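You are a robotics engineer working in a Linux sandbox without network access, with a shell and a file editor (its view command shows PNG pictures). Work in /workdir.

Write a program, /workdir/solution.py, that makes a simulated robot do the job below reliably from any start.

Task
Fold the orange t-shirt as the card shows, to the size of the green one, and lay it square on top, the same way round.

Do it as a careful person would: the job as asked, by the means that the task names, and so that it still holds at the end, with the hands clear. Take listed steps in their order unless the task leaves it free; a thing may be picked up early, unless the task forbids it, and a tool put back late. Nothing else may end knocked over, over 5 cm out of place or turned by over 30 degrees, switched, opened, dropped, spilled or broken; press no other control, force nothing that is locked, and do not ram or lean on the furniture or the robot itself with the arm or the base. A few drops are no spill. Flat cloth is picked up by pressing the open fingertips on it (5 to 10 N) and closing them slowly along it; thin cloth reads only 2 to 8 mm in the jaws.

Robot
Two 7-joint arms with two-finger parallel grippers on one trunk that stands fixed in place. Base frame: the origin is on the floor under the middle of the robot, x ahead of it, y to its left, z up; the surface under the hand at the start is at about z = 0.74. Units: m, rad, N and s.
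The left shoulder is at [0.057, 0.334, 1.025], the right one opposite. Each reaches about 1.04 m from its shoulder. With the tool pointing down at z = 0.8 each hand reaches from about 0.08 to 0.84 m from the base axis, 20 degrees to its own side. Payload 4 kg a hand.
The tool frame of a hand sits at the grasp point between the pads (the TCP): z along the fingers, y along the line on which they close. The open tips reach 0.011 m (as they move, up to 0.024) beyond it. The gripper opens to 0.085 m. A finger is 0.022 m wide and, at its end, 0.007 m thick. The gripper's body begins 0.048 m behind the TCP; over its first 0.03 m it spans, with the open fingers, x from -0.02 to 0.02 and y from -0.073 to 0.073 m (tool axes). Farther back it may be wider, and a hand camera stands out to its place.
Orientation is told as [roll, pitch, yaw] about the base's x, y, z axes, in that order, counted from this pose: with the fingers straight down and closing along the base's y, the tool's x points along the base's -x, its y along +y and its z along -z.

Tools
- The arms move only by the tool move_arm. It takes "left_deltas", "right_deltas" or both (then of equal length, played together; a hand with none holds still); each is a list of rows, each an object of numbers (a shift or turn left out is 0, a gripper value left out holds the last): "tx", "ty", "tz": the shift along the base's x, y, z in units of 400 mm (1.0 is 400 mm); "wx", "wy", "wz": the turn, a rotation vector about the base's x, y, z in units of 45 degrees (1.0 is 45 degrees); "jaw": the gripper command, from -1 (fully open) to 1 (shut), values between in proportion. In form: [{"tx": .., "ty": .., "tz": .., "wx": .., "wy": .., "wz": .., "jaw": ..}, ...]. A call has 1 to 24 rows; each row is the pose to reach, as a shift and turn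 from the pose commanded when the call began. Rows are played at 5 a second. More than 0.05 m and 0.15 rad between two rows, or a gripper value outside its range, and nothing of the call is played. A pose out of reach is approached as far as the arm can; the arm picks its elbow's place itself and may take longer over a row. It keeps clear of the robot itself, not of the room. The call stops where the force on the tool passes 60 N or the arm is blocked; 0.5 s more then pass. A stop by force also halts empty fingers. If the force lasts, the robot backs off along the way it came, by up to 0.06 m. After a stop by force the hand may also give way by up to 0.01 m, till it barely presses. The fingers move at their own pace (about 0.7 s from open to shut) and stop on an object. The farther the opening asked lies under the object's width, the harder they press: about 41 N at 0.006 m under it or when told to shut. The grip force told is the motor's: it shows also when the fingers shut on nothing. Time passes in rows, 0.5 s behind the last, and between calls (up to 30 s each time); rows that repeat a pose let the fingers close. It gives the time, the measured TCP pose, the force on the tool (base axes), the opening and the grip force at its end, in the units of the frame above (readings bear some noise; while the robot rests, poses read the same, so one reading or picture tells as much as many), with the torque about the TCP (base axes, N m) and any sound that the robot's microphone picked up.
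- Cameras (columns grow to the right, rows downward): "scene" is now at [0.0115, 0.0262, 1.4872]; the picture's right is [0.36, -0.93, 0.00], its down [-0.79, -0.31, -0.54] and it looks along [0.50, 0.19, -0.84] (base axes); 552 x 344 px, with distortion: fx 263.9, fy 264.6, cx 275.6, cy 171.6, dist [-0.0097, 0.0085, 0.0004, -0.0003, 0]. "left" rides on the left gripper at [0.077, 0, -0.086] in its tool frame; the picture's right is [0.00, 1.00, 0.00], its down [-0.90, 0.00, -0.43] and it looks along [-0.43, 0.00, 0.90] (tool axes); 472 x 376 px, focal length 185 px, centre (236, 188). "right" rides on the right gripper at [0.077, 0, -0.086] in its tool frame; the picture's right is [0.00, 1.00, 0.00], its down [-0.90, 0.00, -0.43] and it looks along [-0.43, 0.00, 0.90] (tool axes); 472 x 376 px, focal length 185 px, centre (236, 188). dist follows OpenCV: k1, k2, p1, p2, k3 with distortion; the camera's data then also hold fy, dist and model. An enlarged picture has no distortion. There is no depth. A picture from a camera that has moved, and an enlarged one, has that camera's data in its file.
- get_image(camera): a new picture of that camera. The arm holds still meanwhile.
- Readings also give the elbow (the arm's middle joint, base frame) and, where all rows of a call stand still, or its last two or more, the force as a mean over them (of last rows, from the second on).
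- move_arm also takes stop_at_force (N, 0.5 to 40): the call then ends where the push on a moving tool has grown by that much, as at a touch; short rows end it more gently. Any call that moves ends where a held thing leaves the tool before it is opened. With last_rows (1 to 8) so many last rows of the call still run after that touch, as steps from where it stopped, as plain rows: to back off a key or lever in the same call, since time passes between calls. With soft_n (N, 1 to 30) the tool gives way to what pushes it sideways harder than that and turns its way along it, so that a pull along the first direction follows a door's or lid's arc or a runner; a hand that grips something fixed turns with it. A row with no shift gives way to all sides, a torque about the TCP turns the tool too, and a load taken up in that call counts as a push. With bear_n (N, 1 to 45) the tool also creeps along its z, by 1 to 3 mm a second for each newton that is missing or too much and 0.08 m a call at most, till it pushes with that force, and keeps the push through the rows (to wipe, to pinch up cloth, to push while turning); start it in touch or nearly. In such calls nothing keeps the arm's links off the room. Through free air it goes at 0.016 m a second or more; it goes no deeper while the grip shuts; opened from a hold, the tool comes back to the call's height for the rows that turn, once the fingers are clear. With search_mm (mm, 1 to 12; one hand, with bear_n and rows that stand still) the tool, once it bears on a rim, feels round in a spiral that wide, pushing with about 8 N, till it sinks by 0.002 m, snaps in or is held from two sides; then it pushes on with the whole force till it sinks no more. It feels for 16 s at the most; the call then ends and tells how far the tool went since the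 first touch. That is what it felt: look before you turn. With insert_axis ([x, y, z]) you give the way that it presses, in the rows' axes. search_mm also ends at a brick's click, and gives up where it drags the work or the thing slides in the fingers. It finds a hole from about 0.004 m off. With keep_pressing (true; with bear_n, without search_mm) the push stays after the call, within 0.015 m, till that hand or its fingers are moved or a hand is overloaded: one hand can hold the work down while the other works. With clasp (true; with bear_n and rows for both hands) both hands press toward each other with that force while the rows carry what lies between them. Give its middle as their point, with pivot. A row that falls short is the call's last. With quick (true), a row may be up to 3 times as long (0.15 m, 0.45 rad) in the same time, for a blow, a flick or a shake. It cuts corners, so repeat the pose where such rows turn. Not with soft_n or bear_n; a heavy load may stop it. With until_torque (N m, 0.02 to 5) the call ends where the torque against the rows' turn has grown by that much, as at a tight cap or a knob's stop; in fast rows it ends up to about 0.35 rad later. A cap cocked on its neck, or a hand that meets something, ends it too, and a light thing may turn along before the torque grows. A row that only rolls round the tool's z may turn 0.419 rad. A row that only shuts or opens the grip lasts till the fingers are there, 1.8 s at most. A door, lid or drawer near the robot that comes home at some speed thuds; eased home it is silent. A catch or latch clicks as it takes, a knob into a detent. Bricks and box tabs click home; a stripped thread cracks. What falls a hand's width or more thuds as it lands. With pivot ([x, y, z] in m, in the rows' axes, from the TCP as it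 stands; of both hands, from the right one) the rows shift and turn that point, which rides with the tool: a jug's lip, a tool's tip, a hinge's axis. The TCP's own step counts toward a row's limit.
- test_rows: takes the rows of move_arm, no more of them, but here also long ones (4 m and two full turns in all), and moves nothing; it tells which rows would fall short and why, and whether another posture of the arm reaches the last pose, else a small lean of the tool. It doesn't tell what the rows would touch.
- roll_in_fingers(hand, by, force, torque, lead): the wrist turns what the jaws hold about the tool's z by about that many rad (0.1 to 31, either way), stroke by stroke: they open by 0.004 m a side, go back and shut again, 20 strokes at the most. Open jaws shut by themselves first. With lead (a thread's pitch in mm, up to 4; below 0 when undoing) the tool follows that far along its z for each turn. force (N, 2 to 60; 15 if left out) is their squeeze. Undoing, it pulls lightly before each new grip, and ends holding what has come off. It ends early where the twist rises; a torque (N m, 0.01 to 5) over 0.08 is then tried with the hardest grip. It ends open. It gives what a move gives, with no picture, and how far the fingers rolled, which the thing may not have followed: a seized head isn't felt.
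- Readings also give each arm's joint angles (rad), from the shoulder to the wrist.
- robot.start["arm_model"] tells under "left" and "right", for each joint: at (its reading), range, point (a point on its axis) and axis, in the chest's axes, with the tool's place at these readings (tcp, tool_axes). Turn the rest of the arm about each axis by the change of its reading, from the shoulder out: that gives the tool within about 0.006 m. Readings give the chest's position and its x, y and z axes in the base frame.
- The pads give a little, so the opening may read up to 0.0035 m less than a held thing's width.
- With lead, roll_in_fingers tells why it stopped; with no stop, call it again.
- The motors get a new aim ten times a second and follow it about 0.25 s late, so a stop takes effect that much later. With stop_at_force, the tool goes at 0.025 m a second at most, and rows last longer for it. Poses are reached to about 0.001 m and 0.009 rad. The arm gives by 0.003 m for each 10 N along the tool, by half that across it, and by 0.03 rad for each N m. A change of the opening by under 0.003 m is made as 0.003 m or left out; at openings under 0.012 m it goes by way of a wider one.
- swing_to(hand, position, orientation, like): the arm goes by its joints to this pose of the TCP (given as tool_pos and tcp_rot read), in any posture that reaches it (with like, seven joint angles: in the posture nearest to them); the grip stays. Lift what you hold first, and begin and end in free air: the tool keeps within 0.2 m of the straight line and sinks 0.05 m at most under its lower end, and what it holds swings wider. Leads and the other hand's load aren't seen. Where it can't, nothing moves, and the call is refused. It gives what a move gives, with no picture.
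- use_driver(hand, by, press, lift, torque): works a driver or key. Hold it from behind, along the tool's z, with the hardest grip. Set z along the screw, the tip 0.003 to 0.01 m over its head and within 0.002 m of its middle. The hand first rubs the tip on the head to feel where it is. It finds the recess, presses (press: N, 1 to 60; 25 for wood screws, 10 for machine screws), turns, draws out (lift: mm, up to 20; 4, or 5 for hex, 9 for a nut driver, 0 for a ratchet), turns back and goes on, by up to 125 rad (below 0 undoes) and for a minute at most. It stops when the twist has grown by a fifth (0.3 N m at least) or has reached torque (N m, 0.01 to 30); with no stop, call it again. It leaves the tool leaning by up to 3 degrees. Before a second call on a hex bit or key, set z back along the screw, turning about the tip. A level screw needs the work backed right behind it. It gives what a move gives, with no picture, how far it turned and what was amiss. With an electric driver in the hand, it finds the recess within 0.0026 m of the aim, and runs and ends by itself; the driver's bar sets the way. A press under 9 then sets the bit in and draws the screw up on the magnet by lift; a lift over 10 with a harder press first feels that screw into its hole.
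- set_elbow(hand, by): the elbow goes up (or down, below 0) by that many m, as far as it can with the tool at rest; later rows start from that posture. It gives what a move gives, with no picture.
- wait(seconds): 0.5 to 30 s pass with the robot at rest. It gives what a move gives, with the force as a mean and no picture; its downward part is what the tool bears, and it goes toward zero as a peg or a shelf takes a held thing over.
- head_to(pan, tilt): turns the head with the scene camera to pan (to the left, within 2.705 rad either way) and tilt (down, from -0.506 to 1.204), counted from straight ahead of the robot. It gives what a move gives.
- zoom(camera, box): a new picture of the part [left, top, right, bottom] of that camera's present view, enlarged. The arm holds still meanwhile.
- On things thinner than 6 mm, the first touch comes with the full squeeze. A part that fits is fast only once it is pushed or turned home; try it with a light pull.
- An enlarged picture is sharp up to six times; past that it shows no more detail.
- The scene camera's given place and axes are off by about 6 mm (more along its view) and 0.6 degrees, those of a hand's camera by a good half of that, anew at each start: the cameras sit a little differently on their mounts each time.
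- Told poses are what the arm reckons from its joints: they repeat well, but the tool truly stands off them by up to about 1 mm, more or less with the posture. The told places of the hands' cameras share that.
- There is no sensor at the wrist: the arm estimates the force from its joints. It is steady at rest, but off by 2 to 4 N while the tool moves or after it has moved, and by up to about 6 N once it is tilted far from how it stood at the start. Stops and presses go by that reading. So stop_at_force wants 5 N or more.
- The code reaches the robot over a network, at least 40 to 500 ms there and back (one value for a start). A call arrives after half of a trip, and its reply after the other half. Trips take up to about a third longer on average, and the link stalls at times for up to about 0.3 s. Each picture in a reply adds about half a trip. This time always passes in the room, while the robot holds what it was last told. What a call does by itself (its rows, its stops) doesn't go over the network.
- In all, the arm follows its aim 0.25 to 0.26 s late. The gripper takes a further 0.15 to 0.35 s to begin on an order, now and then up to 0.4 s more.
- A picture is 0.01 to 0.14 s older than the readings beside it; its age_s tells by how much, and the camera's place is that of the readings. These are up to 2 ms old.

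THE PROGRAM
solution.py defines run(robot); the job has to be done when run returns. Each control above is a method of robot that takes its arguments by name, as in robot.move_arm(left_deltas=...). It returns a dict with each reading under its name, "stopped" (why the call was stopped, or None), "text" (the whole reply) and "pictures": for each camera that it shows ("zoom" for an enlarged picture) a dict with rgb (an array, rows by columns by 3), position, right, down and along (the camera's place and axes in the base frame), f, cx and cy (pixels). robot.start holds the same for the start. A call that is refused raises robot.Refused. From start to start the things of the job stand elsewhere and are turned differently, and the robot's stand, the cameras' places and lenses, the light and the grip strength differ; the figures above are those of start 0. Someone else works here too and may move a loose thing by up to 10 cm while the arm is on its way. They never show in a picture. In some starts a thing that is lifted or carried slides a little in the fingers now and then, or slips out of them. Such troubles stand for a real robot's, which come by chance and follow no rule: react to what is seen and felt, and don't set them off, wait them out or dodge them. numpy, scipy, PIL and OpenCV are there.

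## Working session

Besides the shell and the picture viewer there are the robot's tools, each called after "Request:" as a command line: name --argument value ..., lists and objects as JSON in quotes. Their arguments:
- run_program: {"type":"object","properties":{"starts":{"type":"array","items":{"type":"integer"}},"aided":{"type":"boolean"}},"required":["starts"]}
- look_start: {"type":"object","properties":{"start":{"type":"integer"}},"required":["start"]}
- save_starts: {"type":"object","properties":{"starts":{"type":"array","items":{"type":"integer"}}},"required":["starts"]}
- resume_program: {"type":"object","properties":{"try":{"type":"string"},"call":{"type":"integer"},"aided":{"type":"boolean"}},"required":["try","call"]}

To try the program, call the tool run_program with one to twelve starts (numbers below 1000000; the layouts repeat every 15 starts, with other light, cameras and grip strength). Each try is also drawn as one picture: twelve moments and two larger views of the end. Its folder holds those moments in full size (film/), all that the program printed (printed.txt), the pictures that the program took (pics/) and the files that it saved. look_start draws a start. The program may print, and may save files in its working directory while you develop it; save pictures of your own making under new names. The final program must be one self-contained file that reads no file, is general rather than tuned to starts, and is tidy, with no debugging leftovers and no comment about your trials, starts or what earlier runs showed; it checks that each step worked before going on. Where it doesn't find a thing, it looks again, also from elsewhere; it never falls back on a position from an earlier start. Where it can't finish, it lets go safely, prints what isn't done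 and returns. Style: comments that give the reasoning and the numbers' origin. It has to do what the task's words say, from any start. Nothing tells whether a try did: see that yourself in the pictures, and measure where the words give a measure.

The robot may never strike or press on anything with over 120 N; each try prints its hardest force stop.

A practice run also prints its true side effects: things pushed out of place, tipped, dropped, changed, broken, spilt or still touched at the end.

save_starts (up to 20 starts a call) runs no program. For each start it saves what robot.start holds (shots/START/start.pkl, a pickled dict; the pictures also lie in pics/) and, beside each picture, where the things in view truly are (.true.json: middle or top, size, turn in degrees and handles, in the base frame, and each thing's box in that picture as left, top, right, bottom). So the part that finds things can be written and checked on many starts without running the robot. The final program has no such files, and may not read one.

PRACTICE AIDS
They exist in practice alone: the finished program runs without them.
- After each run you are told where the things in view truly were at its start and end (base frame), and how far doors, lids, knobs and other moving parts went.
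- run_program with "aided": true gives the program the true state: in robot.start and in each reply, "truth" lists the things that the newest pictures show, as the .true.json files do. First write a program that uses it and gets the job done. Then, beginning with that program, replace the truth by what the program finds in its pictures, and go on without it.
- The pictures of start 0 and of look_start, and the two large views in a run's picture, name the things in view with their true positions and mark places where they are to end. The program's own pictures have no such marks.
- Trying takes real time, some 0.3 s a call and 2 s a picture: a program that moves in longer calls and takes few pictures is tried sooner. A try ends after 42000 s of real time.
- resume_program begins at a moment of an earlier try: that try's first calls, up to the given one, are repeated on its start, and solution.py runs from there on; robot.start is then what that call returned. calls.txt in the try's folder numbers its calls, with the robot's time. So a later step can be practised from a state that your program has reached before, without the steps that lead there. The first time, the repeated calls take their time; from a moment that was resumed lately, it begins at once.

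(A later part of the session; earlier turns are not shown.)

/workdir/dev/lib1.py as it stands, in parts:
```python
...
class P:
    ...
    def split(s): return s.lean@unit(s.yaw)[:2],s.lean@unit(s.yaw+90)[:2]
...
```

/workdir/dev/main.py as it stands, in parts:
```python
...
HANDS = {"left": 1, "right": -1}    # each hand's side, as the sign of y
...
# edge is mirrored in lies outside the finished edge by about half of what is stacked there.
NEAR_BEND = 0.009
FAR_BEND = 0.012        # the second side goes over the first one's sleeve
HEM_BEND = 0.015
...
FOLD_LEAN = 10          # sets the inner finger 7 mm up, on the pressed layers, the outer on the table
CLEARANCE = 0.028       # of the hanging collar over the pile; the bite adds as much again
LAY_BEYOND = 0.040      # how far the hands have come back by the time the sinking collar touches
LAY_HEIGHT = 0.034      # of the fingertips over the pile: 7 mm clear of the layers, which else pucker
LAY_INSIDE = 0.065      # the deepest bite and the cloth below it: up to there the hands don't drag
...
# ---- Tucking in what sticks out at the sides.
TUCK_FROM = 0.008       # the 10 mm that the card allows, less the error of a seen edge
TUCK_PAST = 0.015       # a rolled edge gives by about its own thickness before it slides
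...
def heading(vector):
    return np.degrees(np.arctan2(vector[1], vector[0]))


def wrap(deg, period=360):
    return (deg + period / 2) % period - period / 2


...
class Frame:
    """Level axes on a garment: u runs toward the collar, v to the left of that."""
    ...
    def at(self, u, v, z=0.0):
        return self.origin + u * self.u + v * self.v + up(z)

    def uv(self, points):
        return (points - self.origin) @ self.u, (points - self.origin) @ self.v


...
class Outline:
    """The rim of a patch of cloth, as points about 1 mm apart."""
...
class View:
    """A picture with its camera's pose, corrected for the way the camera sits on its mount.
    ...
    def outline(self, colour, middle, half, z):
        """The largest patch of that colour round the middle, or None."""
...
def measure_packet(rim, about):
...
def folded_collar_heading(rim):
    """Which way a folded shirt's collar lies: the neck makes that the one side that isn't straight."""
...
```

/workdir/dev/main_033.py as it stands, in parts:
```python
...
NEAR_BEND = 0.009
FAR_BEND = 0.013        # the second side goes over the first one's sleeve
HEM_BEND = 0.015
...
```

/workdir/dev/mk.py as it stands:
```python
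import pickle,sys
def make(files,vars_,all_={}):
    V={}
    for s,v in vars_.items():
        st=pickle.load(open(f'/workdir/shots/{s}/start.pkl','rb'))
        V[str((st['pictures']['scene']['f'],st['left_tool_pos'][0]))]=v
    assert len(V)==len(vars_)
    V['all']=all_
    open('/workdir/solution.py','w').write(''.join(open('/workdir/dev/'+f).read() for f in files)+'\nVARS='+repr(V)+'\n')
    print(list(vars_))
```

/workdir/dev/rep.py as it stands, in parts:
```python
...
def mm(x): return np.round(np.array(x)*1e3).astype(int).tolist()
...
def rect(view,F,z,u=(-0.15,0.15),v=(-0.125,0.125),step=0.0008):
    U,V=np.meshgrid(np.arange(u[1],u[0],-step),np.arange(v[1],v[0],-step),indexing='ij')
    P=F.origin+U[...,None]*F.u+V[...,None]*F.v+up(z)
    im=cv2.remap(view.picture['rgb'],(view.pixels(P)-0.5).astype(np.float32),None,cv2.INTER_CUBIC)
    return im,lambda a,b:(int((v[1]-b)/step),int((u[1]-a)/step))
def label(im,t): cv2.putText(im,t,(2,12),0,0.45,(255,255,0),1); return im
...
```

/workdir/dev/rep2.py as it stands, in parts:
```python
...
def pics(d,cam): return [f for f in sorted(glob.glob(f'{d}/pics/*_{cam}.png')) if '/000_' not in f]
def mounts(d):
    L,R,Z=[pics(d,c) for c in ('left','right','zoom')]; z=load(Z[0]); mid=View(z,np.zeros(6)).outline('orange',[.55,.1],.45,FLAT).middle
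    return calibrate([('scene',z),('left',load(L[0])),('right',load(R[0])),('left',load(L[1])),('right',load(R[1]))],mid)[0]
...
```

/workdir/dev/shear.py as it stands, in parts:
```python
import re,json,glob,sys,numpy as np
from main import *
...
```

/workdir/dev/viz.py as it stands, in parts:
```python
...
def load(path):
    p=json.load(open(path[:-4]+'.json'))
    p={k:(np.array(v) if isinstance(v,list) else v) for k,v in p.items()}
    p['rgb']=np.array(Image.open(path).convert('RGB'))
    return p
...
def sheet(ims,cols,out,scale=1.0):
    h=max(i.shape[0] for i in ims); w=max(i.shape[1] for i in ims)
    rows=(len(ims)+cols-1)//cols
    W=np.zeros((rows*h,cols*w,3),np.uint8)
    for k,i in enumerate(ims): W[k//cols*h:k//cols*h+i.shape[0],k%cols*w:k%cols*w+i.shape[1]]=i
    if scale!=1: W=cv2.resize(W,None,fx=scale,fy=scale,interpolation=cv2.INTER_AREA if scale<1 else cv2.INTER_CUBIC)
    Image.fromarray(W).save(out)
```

```bash
cd /workdir/dev; cp main_029.py ../solution.py; grep 'SEEN L\|Error' ../runs/036_start*/log.txt | sed 's/..\/runs\/036_//; s/\/log.txt:SEEN//'; python rep3.py 036 | grep -v hung
```

```text
start0 LW [234, 177] out L/R [8, 10] at [192, 169] v [-98, 98] u [-11, 224] ang 0.8 neck [214, 10] top 0.825
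start0 LW [233, 169] out L/R [8, 7] at [197, 141] v [-91, 94] u [-10, 225] ang 0.6 neck [213, 9] top 0.827
start1 LW [227, 172] out L/R [8, 6] at [198, 161] v [-89, 102] u [-8, 224] ang 4.4 neck [211, 12] top 0.832
start1 LW [229, 170] out L/R [6, 4] at [154, 153] v [-89, 95] u [-8, 224] ang 3.5 neck [210, 12] top 0.832
start10 LW [225, 178] out L/R [2, 2] at [165, 173] v [-82, 104] u [-9, 218] ang 4.8 neck [204, 19] top 0.836
start10 LW [227, 167] out L/R [7, 5] at [116, 107] v [-82, 98] u [-8, 221] ang 2.3 neck [203, 16] top 0.836
start12 LW [233, 182] out L/R [10, 5] at [188, 143] v [-98, 100] u [-7, 229] ang 1.8 neck [217, 13] top 0.825
start12 LW [233, 175] out L/R [3, 9] at [118, 149] v [-97, 91] u [-8, 228] ang 2.2 neck [216, 12] top 0.826
start13 LW [229, 168] out L/R [6, 13] at [186, 147] v [-90, 98] u [-6, 229] ang 2.4 neck [216, 17] top 0.829
start13 LW [230, 163] out L/R [4, 5] at [192, 22] v [-85, 94] u [-5, 228] ang 2.1 neck [217, 14] top 0.833
start14 LW [223, 175] out L/R [7, 11] at [170, 166] v [-95, 98] u [-10, 216] ang 2.8 neck [205, 5] top 0.829
start14 LW [225, 170] out L/R [3, 3] at [124, 88] v [-88, 90] u [-11, 216] ang 2.6 neck [205, 3] top 0.829
start2 LW [225, 176] out L/R [5, 4] at [208, 176] v [-96, 89] u [-6, 223] ang -0.0 neck [212, -5] top 0.828
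start2 LW [227, 176] out L/R [5, 4] at [182, 172] v [-96, 89] u [-6, 228] ang -0.0 neck [211, -5] top 0.827
start3 LW [231, 187] out L/R [6, 7] at [193, 154] v [-101, 101] u [-6, 226] ang 1.1 neck [216, 11] top 0.827
start3 LW [230, 178] out L/R [8, 7] at [196, 174] v [-94, 100] u [-6, 225] ang 1.8 neck [215, 9] top 0.828
start4 LW [238, 183] out L/R [11, 4] at [181, 153] v [-96, 102] u [-16, 224] ang 1.1 neck [212, -9] top 0.829
start4 LW [236, 177] out L/R [6, 4] at [128, 155] v [-95, 93] u [-16, 224] ang 0.3 neck [212, -9] top 0.829
start6 LW [238, 179] out L/R [7, 10] at [205, 157] v [-100, 97] u [-9, 230] ang 0.4 neck [215, 8] top 0.826
start6 LW [237, 169] out L/R [8, 7] at [206, 111] v [-90, 96] u [-9, 230] ang 1.5 neck [215, 8] top 0.826
start7 LW [241, 184] out L/R [3, 4] at [201, 121] v [-99, 91] u [-15, 228] ang -1.3 neck [218, -6] top 0.828
start7 LW [242, 175] out L/R [7, 7] at [198, 199] v [-97, 91] u [-15, 227] ang -1.1 neck [218, -6] top 0.83
start8 LW [230, 180] out L/R [8, 5] at [188, 143] v [-99, 94] u [-6, 227] ang -2.6 neck [219, -3] top 0.825
start8 LW [232, 179] out L/R [5, 4] at [204, 166] v [-99, 93] u [-6, 228] ang -2.5 neck [219, -3] top 0.825
  0 {} packet 224 [173, 174, 173]
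     end top 0.827 neck[103, 12] u[-120, 113] v[-89, 98] box[232, 187] widths[175, 183, 178] out 6 ang 1.1
  1 {} packet 222 [172, 175, 177]
     end top 0.832 neck[100, 15] u[-118, 114] v[-89, 98] box[232, 187] widths[172, 178, 176] out 5 ang 4.0
  2 {} packet 223 [176, 179, 179]
     end top 0.827 neck[101, -3] u[-114, 114] v[-94, 92] box[228, 186] widths[177, 178, 185] out 4 ang 0.4
  3 {} packet 224 [172, 175, 171]
     end top 0.828 neck[106, 14] u[-113, 114] v[-90, 97] box[227, 187] widths[173, 184, 184] out 6 ang 1.8
  4 {} packet 232 [174, 178, 182]
     end top 0.829 neck[102, -6] u[-127, 116] v[-94, 99] box[243, 193] widths[180, 190, 189] out 4 ang 1.2
  6 {} packet 226 [173, 173, 174]
     end top 0.826 neck[104, 10] u[-119, 117] v[-89, 99] box[236, 188] widths[176, 186, 182] out 7 ang 1.5
  7 {} packet 230 [173, 176, 178]
     end top 0.83 neck[108, -3] u[-123, 116] v[-94, 97] box[239, 191] widths[179, 182, 189] out 4 ang -0.8
  8 {} packet 223 [175, 178, 179]
     end top 0.825 neck[107, -1] u[-115, 115] v[-97, 97] box[230, 194] widths[184, 187, 193] out 5 ang -1.6
 10 {} packet 227 [173, 175, 175]
     end top 0.836 neck[92, 19] u[-123, 107] v[-80, 101] box[230, 180] widths[167, 180, 169] out 7 ang 1.8
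 12 {} packet 227 [174, 179, 178]
     end top 0.826 neck[105, 16] u[-119, 119] v[-96, 101] box[238, 197] widths[181, 188, 188] out 9 ang 3.4
 13 {} packet 226 [172, 176, 179]
     end top 0.833 neck[106, 17] u[-118, 116] v[-85, 99] box[235, 184] widths[180, 176, 171] out 7 ang 1.8
 14 {} packet 221 [170, 171, 169]
     end top 0.829 neck[94, 5] u[-119, 103] v[-89, 97] box[223, 186] widths[175, 180, 173] out 5 ang 4.5
```

View /tmp/a.png

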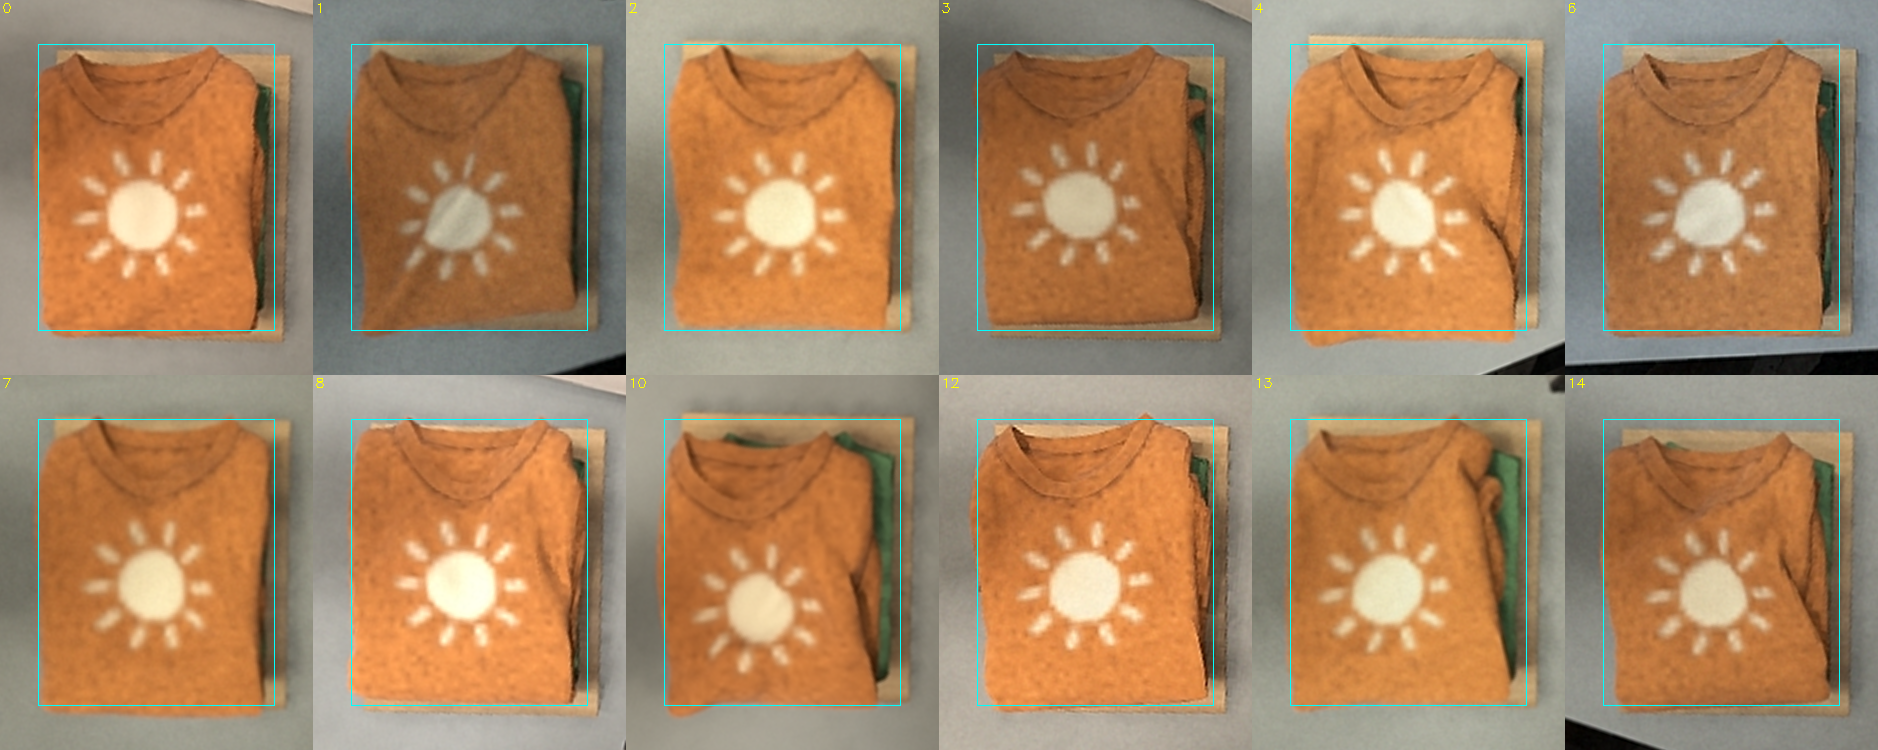

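```bash
cd /workdir/dev; cmp main_029.py ../solution.py && echo fallback-in-place; grep -h 'offsets' ../runs/036_start{10,14,13,1}/log.txt | tr '\n' ';'; python rep3.py 036 10,14,13,1 | grep hung
```

```text
fallback-in-place
offsets 2.1 9.5;offsets -1.0 6.5;offsets -3.4 4.5;offsets -8.1 2.8;offsets 12.4 2.0;offsets 5.5 1.8;offsets 0.7 0.9;offsets 1.4 1.7;offsets 1.5 1.4;offsets 1.6 1.5;offsets 1.5 1.5;offsets 0.6 1.3;     hung w[6.8, 6.5] neck[16, 179] hem[42, 193][-28, 187] >h[-47, -44]n[108, 25] >h[-47, -59]n[102, 18] >h[-47, -66]n[99, 13] 
     hung w[6.7, 7.3] neck[0, 178] hem[34, 189][-45, 181] >h[-48, -45]n[96, 7] 
     hung w[7.2, 7.2] neck[14, 184] hem[37, 194][-37, 182] >h[-47, -45]n[114, 24] >h[-57, -60]n[108, 22] >h[-60, -67]n[103, 19] 
     hung w[8.0, 7.1] neck[9, 181] hem[31, 189][-42, 190] >h[-46, -43]n[104, 15] >h[-46, -47]n[104, 14] >h[-46, -50]n[104, 14] >h[-46, -54]n[103, 14] >h[-46, -57]n[102, 13] 
```

```bash
cd /workdir/dev; cat > ba.py <<'E'
from rep2 import *
import re,json
ims=[[],[]]
for n in sys.argv[2].split(','):
    d=f'/workdir/runs/{sys.argv[1]}_start{n}'; M=pickle.load(open(d+'/mounts.pkl','rb'))['mounts']; t=open(d+'/log.txt').read()
    g=json.loads(re.findall(r'TRUTH \w+ (\{.*\})',t)[-1])['g']; F=Frame(g['centre'],g['yaw']+90)
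    for i,k in enumerate((-2,-1)):
        im,px=rect(View(load(pics(d,'right')[k]),M['right']),F,0.803); cv2.rectangle(im,px(.1145,.0945),px(-.1145,-.0945),(0,255,255),1); ims[i].append(label(im,n))
sheet(ims[0]+ims[1],len(ims[0]),'/tmp/c.png')
E
sed -i 's/^import re,json/import re,json,pickle/' ba.py; python ba.py 036 4,13,14,10,0,6
python - <<'E'
from rep2 import *
T={3:(.474,-.307,-63),6:(.382,-.214,-93),10:(.471,-.370,-118),13:(.496,-.359,-103)}
for n,t in T.items():
    d=f'/workdir/runs/035_start{n}'; M=mounts(d); F=Frame(t[:2],t[2]+90); print(n,[os.path.basename(p) for p in pics(d,'left')+pics(d,'right')][2::1][:0],end=' ')
    V={h:View(load(pics(d,h)[-1]),M[h]) for h in HANDS}
    for z in (0.7795,0.785):
        R={h:v.outline('green',F.origin,0.2,z) for h,v in V.items()}
        P=np.concatenate([r.points[HANDS[h]*(r.points[:,1]-F.origin[1])>0] for h,r in R.items()]); both=Outline(P[np.argsort(heading((P-F.origin).T))],np.ones(len(P),bool),True)
        for name,r in (('R',R['right']),('B',both)):
            k=measure_packet(r,folded_collar_heading(r)); print(name,z,mm([k.length,k.width,k.neck]),'c',mm(F.uv(k.frame.at(k.length/2,0))),'%.1f'%wrap(k.frame.deg-F.deg),end=' | ')
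    print()
E
```

```text
3 [] R 0.7795 [219, 178, 206] c [0, 3] 1.3 | B 0.7795 [217, 175, 206] c [0, 1] 1.0 | R 0.785 [215, 175, 202] c [0, 1] 1.3 | B 0.785 [215, 174, 204] c [0, 1] 1.0 | 
6 [] R 0.7795 [221, 180, 209] c [-1, 2] 0.8 | B 0.7795 [221, 175, 209] c [-1, 0] 0.8 | R 0.785 [217, 177, 206] c [-1, 0] 0.8 | B 0.785 [217, 176, 205] c [-1, 0] 0.8 | 
10 [] R 0.7795 [221, 180, 209] c [0, 2] 1.0 | B 0.7795 [221, 176, 210] c [-1, 1] 0.8 | R 0.785 [217, 177, 206] c [0, 1] 1.0 | B 0.785 [219, 176, 208] c [-1, 1] 0.8 | 
13 [] R 0.7795 [220, 180, 209] c [-1, 2] 1.0 | B 0.7795 [219, 176, 208] c [-1, 0] 0.9 | R 0.785 [216, 177, 205] c [-1, 1] 1.0 | B 0.785 [216, 176, 205] c [-1, 0] 0.8 | 
```

View /tmp/c.png

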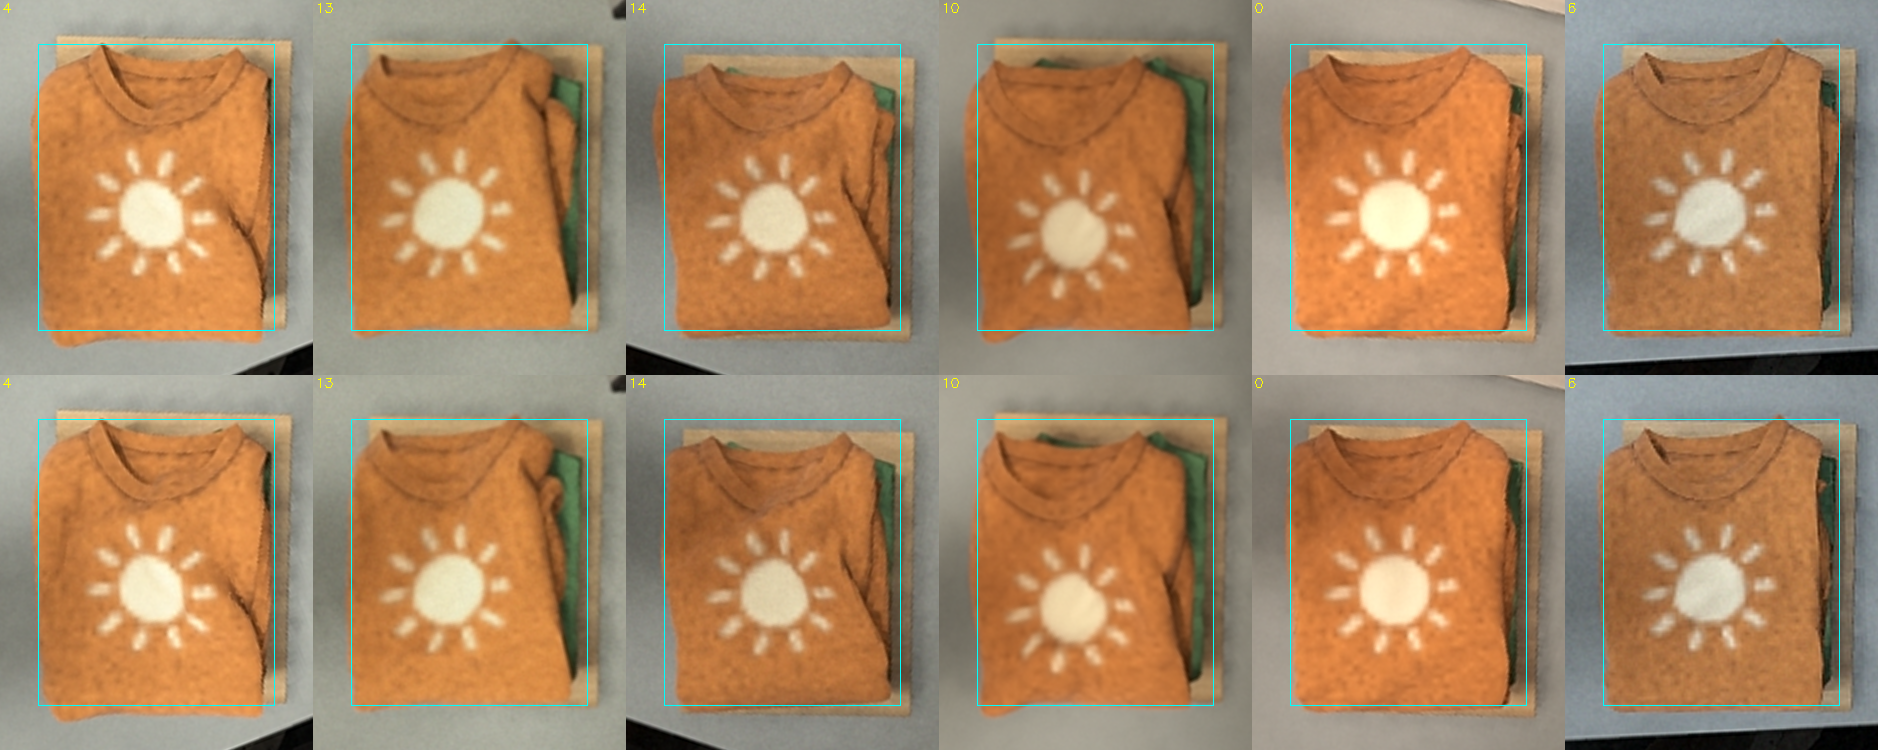

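```bash
cd /workdir/dev; python - <<'E'
s=open('main.py').read()
def rep(a,b):
    global s
    assert s.count(a)==1,a
    s=s.replace(a,b)
rep("NEAR_BEND = 0.009","NEAR_BEND = 0.010")
rep("FAR_BEND = 0.012 ","FAR_BEND = 0.013 ")
rep("CLEARANCE = 0.028 ","CLEARANCE = 0.026 ")
rep("LAY_BEYOND = 0.040      # how far the hands have come back by the time the sinking collar touches",
    "LAY_BEYOND = 0.048      # the hands come back by 0.03 before the sinking collar touches; the rest is drawn")
rep("LAY_HEIGHT = 0.034      # of the fingertips over the pile: 7 mm clear of the layers, which else pucker",
    "LAY_HEIGHT = 0.031      # of the fingertips over the pile: just clear of the layers, which else pucker")
rep("TUCK_FROM = 0.008       # the 10 mm that the card allows, less the error of a seen edge","TUCK_FROM = 0.009       # just under the 10 mm that the card allows")
open('main.py','w').write(s)
E
cp main.py main_037.py; python -c "
from mk import make; make(['main.py','h2.py'],{s:{} for s in [0,1,2,3,4,6,7,8,10,12,13,14]})"
```

```text
[0, 1, 2, 3, 4, 6, 7, 8, 10, 12, 13, 14]
```

Request:
run_program --starts '[0,1,2,3,4,6,7,8,10,12,13,14]' --aided true

```text
start 0: the program ran to its end; ended at 225 s after 104 calls; force stops 0; side effects: none; picture: runs/037_start0/film.png
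truly, at the start (base frame, m): orange t-shirt middle [0.53, 0.116, 0.742], its own corners (two of the hem, then the upper outer ends) [[0.715, -0.101, 0.742], [0.383, -0.129, 0.742], [0.268, 0.209, 0.743], [0.771, 0.252, 0.743]], the middle of its top edge [0.512, 0.318, 0.742], 100% lying open; folded green t-shirt middle [0.492, -0.331, 0.78], turned -72.0 degrees; folded blue t-shirt middle [0.49, -0.325, 0.759], turned -75.0 degrees; pile board middle [0.489, -0.329, 0.744], turned -74.0 degrees; folding card middle [0.787, -0.369, 0.873], turned -86.0 degrees
truly, at the end (base frame, m): orange t-shirt middle [0.479, -0.332, 0.805], its own corners (two of the hem, then the upper outer ends) [[0.571, -0.264, 0.795], [0.581, -0.352, 0.795], [0.491, -0.277, 0.804], [0.515, -0.381, 0.809]], the middle of its top edge [0.586, -0.285, 0.792], 26% lying open; folded green t-shirt middle [0.492, -0.331, 0.78], turned -72.0 degrees; folded blue t-shirt middle [0.49, -0.325, 0.759], turned -75.0 degrees; pile board middle [0.489, -0.329, 0.744], turned -74.0 degrees; folding card middle [0.787, -0.369, 0.873], turned -86.0 degrees
folded and on the pile: 0.229 x 0.172 m on a pile of 0.221 x 0.179, edges within 0.013, 0.008 sticks out

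start 1: the program ran to its end; ended at 242 s after 112 calls; force stops 0; side effects: none; picture: runs/037_start1/film.png
truly, at the start (base frame, m): orange t-shirt middle [0.53, 0.153, 0.742], its own corners (two of the hem, then the upper outer ends) [[0.381, 0.397, 0.742], [0.713, 0.372, 0.742], [0.772, 0.02, 0.743], [0.269, 0.058, 0.743]], the middle of its top edge [0.514, -0.048, 0.742], 100% lying open; folded green t-shirt middle [0.415, -0.273, 0.78], turned -106.0 degrees; folded blue t-shirt middle [0.413, -0.269, 0.759], turned -109.0 degrees; pile board middle [0.413, -0.269, 0.744], turned -107.0 degrees
truly, at the end (base frame, m): orange t-shirt middle [0.406, -0.269, 0.805], its own corners (two of the hem, then the upper outer ends) [[0.526, -0.255, 0.795], [0.48, -0.332, 0.805], [0.449, -0.231, 0.808], [0.434, -0.328, 0.807]], the middle of its top edge [0.515, -0.295, 0.792], 26% lying open; folded green t-shirt middle [0.415, -0.273, 0.78], turned -106.0 degrees; folded blue t-shirt middle [0.413, -0.269, 0.759], turned -109.0 degrees; pile board middle [0.413, -0.269, 0.744], turned -107.0 degrees; folding card middle [0.743, -0.307, 0.873], turned -91.0 degrees
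folded and on the pile: 0.229 x 0.171 m on a pile of 0.219 x 0.179, edges within 0.008, 0.007 sticks out

start 2: the program ran to its end; ended at 194 s after 112 calls; force stops 0; side effects: none; picture: runs/037_start2/film.png
truly, at the start (base frame, m): orange t-shirt middle [0.58, 0.203, 0.742], its own corners (two of the hem, then the upper outer ends) [[0.408, 0.431, 0.742], [0.74, 0.44, 0.742], [0.836, 0.096, 0.743], [0.331, 0.082, 0.743]], the middle of its top edge [0.586, 0.001, 0.742], 100% lying open; folded green t-shirt middle [0.486, -0.223, 0.78], turned -106.0 degrees; folded blue t-shirt middle [0.484, -0.22, 0.759], turned -109.0 degrees; pile board middle [0.484, -0.22, 0.744], turned -107.0 degrees
truly, at the end (base frame, m): orange t-shirt middle [0.473, -0.219, 0.804], its own corners (two of the hem, then the upper outer ends) [[0.592, -0.204, 0.797], [0.565, -0.289, 0.802], [0.518, -0.171, 0.801], [0.494, -0.272, 0.804]], the middle of its top edge [0.577, -0.249, 0.795], 25% lying open; folded green t-shirt middle [0.486, -0.223, 0.78], turned -106.0 degrees; folded blue t-shirt middle [0.484, -0.22, 0.759], turned -109.0 degrees; pile board middle [0.484, -0.22, 0.744], turned -107.0 degrees; folding card middle [0.86, -0.255, 0.873], turned -94.0 degrees
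folded and on the pile: 0.231 x 0.174 m on a pile of 0.220 x 0.179, edges within 0.009, 0.005 sticks out

start 3: the program ran to its end; ended at 212 s after 109 calls; force stops 0; side effects: none; picture: runs/037_start3/film.png
truly, at the start (base frame, m): orange t-shirt middle [0.529, 0.103, 0.742], its own corners (two of the hem, then the upper outer ends) [[0.388, 0.351, 0.742], [0.719, 0.317, 0.742], [0.769, -0.037, 0.743], [0.267, 0.015, 0.743]], the middle of its top edge [0.509, -0.098, 0.742], 100% lying open; folded green t-shirt middle [0.474, -0.307, 0.78], turned -63.0 degrees; folded blue t-shirt middle [0.47, -0.308, 0.759], turned -66.0 degrees; pile board middle [0.47, -0.306, 0.744], turned -64.0 degrees
truly, at the end (base frame, m): orange t-shirt middle [0.463, -0.305, 0.807], its own corners (two of the hem, then the upper outer ends) [[0.544, -0.23, 0.804], [0.572, -0.308, 0.798], [0.464, -0.242, 0.806], [0.509, -0.332, 0.821]], the middle of its top edge [0.56, -0.254, 0.795], 25% lying open; folded green t-shirt middle [0.474, -0.307, 0.78], turned -63.0 degrees; folded blue t-shirt middle [0.471, -0.308, 0.759], turned -66.0 degrees; pile board middle [0.47, -0.306, 0.744], turned -64.0 degrees; folding card middle [0.777, -0.351, 0.873], turned -87.0 degrees
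folded and on the pile: 0.226 x 0.163 m on a pile of 0.217 x 0.178, edges within 0.016, 0.007 sticks out

start 4: the program ran to its end; ended at 195 s after 104 calls; force stops 0; side effects: none; picture: runs/037_start4/film.png
truly, at the start (base frame, m): orange t-shirt middle [0.53, 0.166, 0.742], its own corners (two of the hem, then the upper outer ends) [[0.712, -0.054, 0.742], [0.379, -0.077, 0.742], [0.27, 0.263, 0.743], [0.774, 0.298, 0.743]], the middle of its top edge [0.516, 0.368, 0.742], 100% lying open; folded green t-shirt middle [0.415, -0.25, 0.78], turned -112.0 degrees; folded blue t-shirt middle [0.414, -0.242, 0.759], turned -115.0 degrees; pile board middle [0.414, -0.246, 0.744], turned -113.0 degrees
truly, at the end (base frame, m): orange t-shirt middle [0.415, -0.245, 0.805], its own corners (two of the hem, then the upper outer ends) [[0.523, -0.242, 0.8], [0.488, -0.306, 0.796], [0.463, -0.211, 0.805], [0.419, -0.3, 0.811]], the middle of its top edge [0.524, -0.282, 0.791], 26% lying open; folded green t-shirt middle [0.415, -0.25, 0.78], turned -112.0 degrees; folded blue t-shirt middle [0.414, -0.242, 0.759], turned -115.0 degrees; pile board middle [0.414, -0.246, 0.744], turned -113.0 degrees; folding card middle [0.778, -0.317, 0.873], turned -82.0 degrees
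folded and on the pile: 0.233 x 0.178 m on a pile of 0.223 x 0.181, edges within 0.019, 0.008 sticks out

start 6: the program ran to its end; ended at 170 s after 101 calls; force stops 0; side effects: none; picture: runs/037_start6/film.png
truly, at the start (base frame, m): orange t-shirt middle [0.529, 0.216, 0.742], its own corners (two of the hem, then the upper outer ends) [[0.717, 0.001, 0.742], [0.386, -0.03, 0.742], [0.267, 0.306, 0.743], [0.77, 0.354, 0.743]], the middle of its top edge [0.51, 0.418, 0.742], 100% lying open; folded green t-shirt middle [0.382, -0.214, 0.78], turned -93.0 degrees; folded blue t-shirt middle [0.38, -0.214, 0.759], turned -95.0 degrees; pile board middle [0.379, -0.211, 0.744], turned -94.0 degrees
truly, at the end (base frame, m): orange t-shirt middle [0.374, -0.212, 0.804], its own corners (two of the hem, then the upper outer ends) [[0.481, -0.169, 0.8], [0.472, -0.256, 0.797], [0.411, -0.16, 0.806], [0.406, -0.258, 0.805]], the middle of its top edge [0.484, -0.22, 0.794], 26% lying open; folded green t-shirt middle [0.382, -0.214, 0.78], turned -93.0 degrees; folded blue t-shirt middle [0.38, -0.214, 0.759], turned -95.0 degrees; pile board middle [0.379, -0.211, 0.744], turned -94.0 degrees
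folded and on the pile: 0.229 x 0.179 m on a pile of 0.222 x 0.180, edges within 0.007, 0.007 sticks out

start 7: the program ran to its end; ended at 194 s after 104 calls; force stops 0; side effects: none; picture: runs/037_start7/film.png
truly, at the start (base frame, m): orange t-shirt middle [0.53, 0.116, 0.742], its own corners (two of the hem, then the upper outer ends) [[0.697, -0.116, 0.742], [0.364, -0.116, 0.742], [0.278, 0.231, 0.743], [0.782, 0.231, 0.743]], the middle of its top edge [0.53, 0.319, 0.742], 100% lying open; folded green t-shirt middle [0.478, -0.302, 0.78], turned -96.0 degrees; folded blue t-shirt middle [0.477, -0.304, 0.759], turned -99.0 degrees; pile board middle [0.476, -0.298, 0.744], turned -97.0 degrees; folding card middle [0.779, -0.354, 0.873], turned -91.0 degrees
truly, at the end (base frame, m): orange t-shirt middle [0.469, -0.3, 0.803], its own corners (two of the hem, then the upper outer ends) [[0.576, -0.267, 0.798], [0.554, -0.359, 0.798], [0.511, -0.251, 0.804], [0.501, -0.344, 0.804]], the middle of its top edge [0.584, -0.309, 0.792], 28% lying open; folded green t-shirt middle [0.478, -0.302, 0.78], turned -96.0 degrees; folded blue t-shirt middle [0.477, -0.304, 0.759], turned -99.0 degrees; pile board middle [0.476, -0.298, 0.744], turned -97.0 degrees; folding card middle [0.779, -0.354, 0.873], turned -91.0 degrees
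folded and on the pile: 0.234 x 0.192 m on a pile of 0.222 x 0.180, edges within 0.009, 0.005 sticks out

start 8: the program ran to its end; ended at 223 s after 110 calls; force stops 0; side effects: none; picture: runs/037_start8/film.png
truly, at the start (base frame, m): orange t-shirt middle [0.53, 0.116, 0.742], its own corners (two of the hem, then the upper outer ends) [[0.707, -0.108, 0.742], [0.374, -0.123, 0.742], [0.272, 0.219, 0.743], [0.777, 0.242, 0.743]], the middle of its top edge [0.52, 0.318, 0.742], 100% lying open; folded green t-shirt middle [0.473, -0.371, 0.78], turned -77.0 degrees; folded blue t-shirt middle [0.472, -0.362, 0.759], turned -80.0 degrees; pile board middle [0.469, -0.369, 0.744], turned -79.0 degrees; folding card middle [0.757, -0.362, 0.873], turned -91.0 degrees
truly, at the end (base frame, m): orange t-shirt middle [0.457, -0.373, 0.803], its own corners (two of the hem, then the upper outer ends) [[0.548, -0.311, 0.795], [0.543, -0.388, 0.803], [0.482, -0.312, 0.805], [0.503, -0.409, 0.801]], the middle of its top edge [0.567, -0.336, 0.792], 28% lying open; folded green t-shirt middle [0.473, -0.372, 0.78], turned -77.0 degrees; folded blue t-shirt middle [0.472, -0.362, 0.759], turned -80.0 degrees; pile board middle [0.469, -0.369, 0.744], turned -79.0 degrees; folding card middle [0.757, -0.362, 0.873], turned -91.0 degrees
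folded and on the pile: 0.237 x 0.190 m on a pile of 0.222 x 0.182, edges within 0.014, 0.007 sticks out

start 10: the program ran to its end; ended at 232 s after 105 calls; force stops 0; side effects: none; picture: runs/037_start10/film.png
truly, at the start (base frame, m): orange t-shirt middle [0.529, 0.103, 0.742], its own corners (two of the hem, then the upper outer ends) [[0.385, 0.35, 0.742], [0.716, 0.319, 0.742], [0.77, -0.034, 0.743], [0.268, 0.012, 0.743]], the middle of its top edge [0.511, -0.098, 0.742], 100% lying open
truly, at the end (base frame, m): orange t-shirt middle [0.464, -0.364, 0.804], its own corners (two of the hem, then the upper outer ends) [[0.579, -0.378, 0.797], [0.537, -0.437, 0.802], [0.513, -0.328, 0.808], [0.472, -0.411, 0.808]], the middle of its top edge [0.562, -0.42, 0.793], 26% lying open; folded green t-shirt middle [0.471, -0.37, 0.78], turned -118.0 degrees; folded blue t-shirt middle [0.469, -0.362, 0.759], turned -121.0 degrees; pile board middle [0.47, -0.366, 0.744], turned -119.0 degrees; folding card middle [0.827, -0.374, 0.873], turned -84.0 degrees
folded and on the pile: 0.226 x 0.176 m on a pile of 0.220 x 0.180, edges within 0.006, 0.006 sticks out

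start 12: the program ran to its end; ended at 183 s after 104 calls; force stops 0; side effects: none; picture: runs/037_start12/film.png
truly, at the start (base frame, m): orange t-shirt middle [0.53, 0.116, 0.742], its own corners (two of the hem, then the upper outer ends) [[0.711, -0.104, 0.742], [0.379, -0.126, 0.742], [0.27, 0.214, 0.743], [0.774, 0.247, 0.743]], the middle of its top edge [0.516, 0.318, 0.742], 100% lying open; folded green t-shirt middle [0.455, -0.347, 0.78], turned -82.0 degrees; folded blue t-shirt middle [0.455, -0.338, 0.759], turned -84.0 degrees; pile board middle [0.452, -0.344, 0.744], turned -83.0 degrees; folding card middle [0.777, -0.362, 0.873], turned -89.0 degrees
truly, at the end (base frame, m): orange t-shirt middle [0.449, -0.347, 0.805], its own corners (two of the hem, then the upper outer ends) [[0.558, -0.291, 0.795], [0.552, -0.37, 0.803], [0.467, -0.3, 0.804], [0.472, -0.401, 0.806]], the middle of its top edge [0.56, -0.326, 0.795], 25% lying open; folded green t-shirt middle [0.455, -0.347, 0.78], turned -82.0 degrees; folded blue t-shirt middle [0.455, -0.338, 0.759], turned -84.0 degrees; pile board middle [0.452, -0.344, 0.744], turned -83.0 degrees; folding card middle [0.777, -0.362, 0.873], turned -89.0 degrees
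folded and on the pile: 0.219 x 0.170 m on a pile of 0.217 x 0.177, edges within 0.009, 0.006 sticks out

start 13: the program ran to its end; ended at 197 s after 105 calls; force stops 0; side effects: none; picture: runs/037_start13/film.png
truly, at the start (base frame, m): orange t-shirt middle [0.53, 0.116, 0.742], its own corners (two of the hem, then the upper outer ends) [[0.697, -0.116, 0.742], [0.364, -0.116, 0.742], [0.278, 0.231, 0.743], [0.782, 0.231, 0.743]], the middle of its top edge [0.53, 0.319, 0.742], 100% lying open; folded green t-shirt middle [0.496, -0.359, 0.78], turned -103.0 degrees; folded blue t-shirt middle [0.495, -0.358, 0.759], turned -105.0 degrees; pile board middle [0.494, -0.355, 0.744], turned -104.0 degrees
truly, at the end (base frame, m): orange t-shirt middle [0.487, -0.356, 0.804], its own corners (two of the hem, then the upper outer ends) [[0.599, -0.343, 0.795], [0.577, -0.42, 0.797], [0.529, -0.314, 0.806], [0.511, -0.411, 0.804]], the middle of its top edge [0.595, -0.378, 0.796], 27% lying open; folded green t-shirt middle [0.496, -0.359, 0.78], turned -103.0 degrees; folded blue t-shirt middle [0.494, -0.358, 0.759], turned -105.0 degrees; pile board middle [0.494, -0.355, 0.744], turned -104.0 degrees; folding card middle [0.809, -0.366, 0.873], turned -98.0 degrees
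folded and on the pile: 0.227 x 0.185 m on a pile of 0.220 x 0.179, edges within 0.005, 0.008 sticks out

start 14: the program ran to its end; ended at 181 s after 98 calls; force stops 0; side effects: none; picture: runs/037_start14/film.png
truly, at the start (base frame, m): orange t-shirt middle [0.53, 0.103, 0.742], its own corners (two of the hem, then the upper outer ends) [[0.383, 0.348, 0.742], [0.715, 0.321, 0.742], [0.772, -0.032, 0.743], [0.269, 0.01, 0.743]], the middle of its top edge [0.513, -0.098, 0.742], 100% lying open; folded green t-shirt middle [0.41, -0.3, 0.78], turned -72.0 degrees; folded blue t-shirt middle [0.408, -0.294, 0.759], turned -74.0 degrees; pile board middle [0.407, -0.298, 0.744], turned -73.0 degrees
truly, at the end (base frame, m): orange t-shirt middle [0.401, -0.303, 0.804], its own corners (two of the hem, then the upper outer ends) [[0.483, -0.238, 0.812], [0.502, -0.304, 0.808], [0.406, -0.238, 0.802], [0.442, -0.333, 0.806]], the middle of its top edge [0.508, -0.274, 0.795], 25% lying open; folded green t-shirt middle [0.41, -0.3, 0.78], turned -72.0 degrees; folded blue t-shirt middle [0.408, -0.294, 0.759], turned -74.0 degrees; pile board middle [0.407, -0.298, 0.744], turned -73.0 degrees; folding card middle [0.763, -0.371, 0.873], turned -84.0 degrees
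folded and on the pile: 0.226 x 0.169 m on a pile of 0.219 x 0.178, edges within 0.010, 0.005 sticks out
```

```bash
cd /workdir/dev; cp main_029.py ../solution.py; grep 'SEEN L\|Error' ../runs/037_start*/log.txt | sed 's/..\/runs\/037_//; s/\/log.txt:SEEN//'; python rep3.py 037
```

```text
start0 LW [229, 172] out L/R [3, 6] at [172, 102] v [-90, 95] u [-9, 225] ang 3.0 neck [214, 12] top 0.827
start1 LW [230, 175] out L/R [13, 17] at [189, 173] v [-105, 100] u [-8, 224] ang 0.8 neck [213, 4] top 0.826
start1 LW [229, 171] out L/R [7, 6] at [213, 145] v [-92, 94] u [-8, 225] ang 1.5 neck [212, 3] top 0.826
start10 LW [226, 176] out L/R [6, 3] at [187, 177] v [-93, 93] u [-3, 226] ang 0.7 neck [215, -6] top 0.825
start12 LW [219, 170] out L/R [6, 6] at [182, 166] v [-89, 93] u [1, 223] ang 1.3 neck [217, 4] top 0.828
start13 LW [227, 185] out L/R [6, 8] at [167, 165] v [-103, 96] u [-6, 221] ang -0.6 neck [212, 1] top 0.824
start14 LW [226, 169] out L/R [5, 5] at [199, 164] v [-93, 86] u [-3, 225] ang -1.7 neck [212, -8] top 0.823
start2 LW [230, 175] out L/R [10, 7] at [203, 162] v [-96, 96] u [-10, 222] ang -0.3 neck [206, -1] top 0.826
start2 LW [231, 174] out L/R [4, 5] at [152, 160] v [-94, 89] u [-9, 223] ang -0.9 neck [205, -2] top 0.826
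start3 LW [227, 172] out L/R [3, 10] at [123, 152] v [-86, 98] u [-5, 226] ang 0.9 neck [209, 8] top 0.834
start3 LW [226, 163] out L/R [7, 6] at [191, 196] v [-82, 94] u [-4, 226] ang -1.1 neck [209, 4] top 0.834
start4 LW [233, 178] out L/R [6, 8] at [193, 198] v [-89, 102] u [2, 237] ang 3.2 neck [224, 8] top 0.825
start6 LW [229, 179] out L/R [7, 6] at [194, 163] v [-97, 94] u [-4, 225] ang -1.3 neck [214, -3] top 0.824
start7 LW [234, 192] out L/R [4, 5] at [204, 135] v [-102, 102] u [-8, 226] ang 1.3 neck [217, 0] top 0.826
start8 LW [237, 190] out L/R [4, 7] at [203, 157] v [-100, 103] u [-13, 226] ang 2.0 neck [211, 10] top 0.822
  0 {} packet 227 [172, 173, 176]
     hung w[6.6, 7.7] neck[15, 184] hem[36, 185][-39, 184] >h[-46, -45]n[115, 20] >h[-47, -59]n[111, 12] >h[-50, -66]n[107, 7] 
     end top 0.827 neck[104, 15] u[-118, 113] v[-89, 98] box[231, 187] widths[168, 182, 176] out 8 ang 2.9
  1 {} packet 224 [172, 175, 175]
     hung w[7.1, 7.1] neck[2, 183] hem[40, 194][-43, 177] >h[-46, -43]n[118, 11] >h[-51, -52]n[115, 10] >h[-57, -61]n[109, 8] >h[-60, -65]n[106, 8] 
     end top 0.826 neck[102, 6] u[-113, 115] v[-91, 98] box[228, 189] widths[182, 180, 178] out 6 ang 3.0
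  2 {} packet 227 [170, 169, 170]
     hung w[7.2, 7.2] neck[4, 182] hem[46, 195][-38, 191] >h[-47, -45]n[112, 9] >h[-55, -59]n[104, 6] >h[-61, -68]n[98, 2] >h[-62, -72]n[96, 2] 
     end top 0.826 neck[95, 0] u[-118, 111] v[-94, 94] box[229, 188] widths[175, 181, 187] out 4 ang -0.6
  3 {} packet 229 [170, 172, 172]
     hung w[7.1, 7.1] neck[15, 180] hem[44, 194][-34, 186] >h[-45, -42]n[114, 25] >h[-46, -57]n[108, 17] >h[-46, -71]n[101, 5] 
     end top 0.834 neck[101, 8] u[-111, 113] v[-78, 97] box[224, 175] widths[166, 168, 165] out 5 ang -0.2
  4 {} packet 226 [172, 173, 173]
     hung w[7.2, 6.7] neck[2, 190] hem[37, 189][-31, 186] >h[-47, -45]n[119, 12] >h[-52, -53]n[117, 10] >h[-56, -60]n[114, 8] 
     end top 0.825 neck[113, 11] u[-108, 126] v[-87, 104] box[234, 191] widths[176, 185, 191] out 6 ang 2.9
  6 {} packet 224 [176, 176, 179]
     hung w[6.8, 7.7] neck[-8, 183] hem[39, 191][-37, 183] >h[-48, -45]n[115, -2] >h[-63, -60]n[102, -1] 
     end top 0.824 neck[102, -1] u[-114, 113] v[-96, 103] box[227, 198] widths[185, 184, 198] out 8 ang 0.3
  7 {} packet 228 [178, 179, 180]
     hung w[6.8, 7.6] neck[-1, 189] hem[39, 191][-49, 183] >h[-47, -44]n[115, 6] >h[-62, -59]n[111, 7] >h[-68, -70]n[105, 3] 
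     end top 0.826 neck[106, 4] u[-116, 115] v[-99, 104] box[231, 203] widths[183, 196, 195] out 5 ang 0.9
  8 {} packet 230 [173, 176, 176]
     hung w[7.6, 7.2] neck[8, 190] hem[37, 191][-37, 173] >h[-47, -45]n[118, 14] >h[-52, -52]n[117, 15] >h[-57, -59]n[113, 14] >h[-63, -66]n[107, 13] >h[-65, -69]n[104, 12] 
     end top 0.822 neck[100, 14] u[-122, 113] v[-97, 101] box[235, 198] widths[175, 191, 192] out 7 ang 0.5
 10 {} packet 225 [173, 175, 176]
     hung w[7.7, 7.1] neck[-10, 179] hem[29, 191][-40, 182] >h[-47, -45]n[112, -7] >h[-59, -51]n[107, -2] >h[-62, -52]n[105, -1] 
     end top 0.825 neck[104, -1] u[-110, 115] v[-91, 97] box[225, 188] widths[179, 183, 186] out 2 ang 1.4
 12 {} packet 230 [173, 174, 176]
     hung w[6.5, 7.1] neck[8, 185] hem[33, 199][-36, 193] >h[-46, -43]n[117, 10] >h[-55, -54]n[111, 10] >h[-58, -61]n[107, 6] 
     end top 0.828 neck[107, 6] u[-108, 115] v[-87, 96] box[222, 184] widths[175, 178, 183] out 6 ang 2.4
 13 {} packet 230 [172, 175, 176]
     hung w[7.2, 6.7] neck[0, 187] hem[29, 198][-40, 187] >h[-47, -45]n[122, 4] >h[-62, -60]n[109, 5] >h[-71, -67]n[101, 5] 
     end top 0.824 neck[101, 4] u[-114, 111] v[-101, 99] box[225, 200] widths[178, 191, 198] out 6 ang -1.5
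 14 {} packet 220 [171, 174, 174]
     hung w[6.7, 7.3] neck[-8, 176] hem[35, 187][-32, 180] >h[-48, -45]n[102, -6] 
     end top 0.823 neck[101, -6] u[-112, 108] v[-91, 93] box[221, 184] widths[169, 173, 184] out 7 ang 0.1
```

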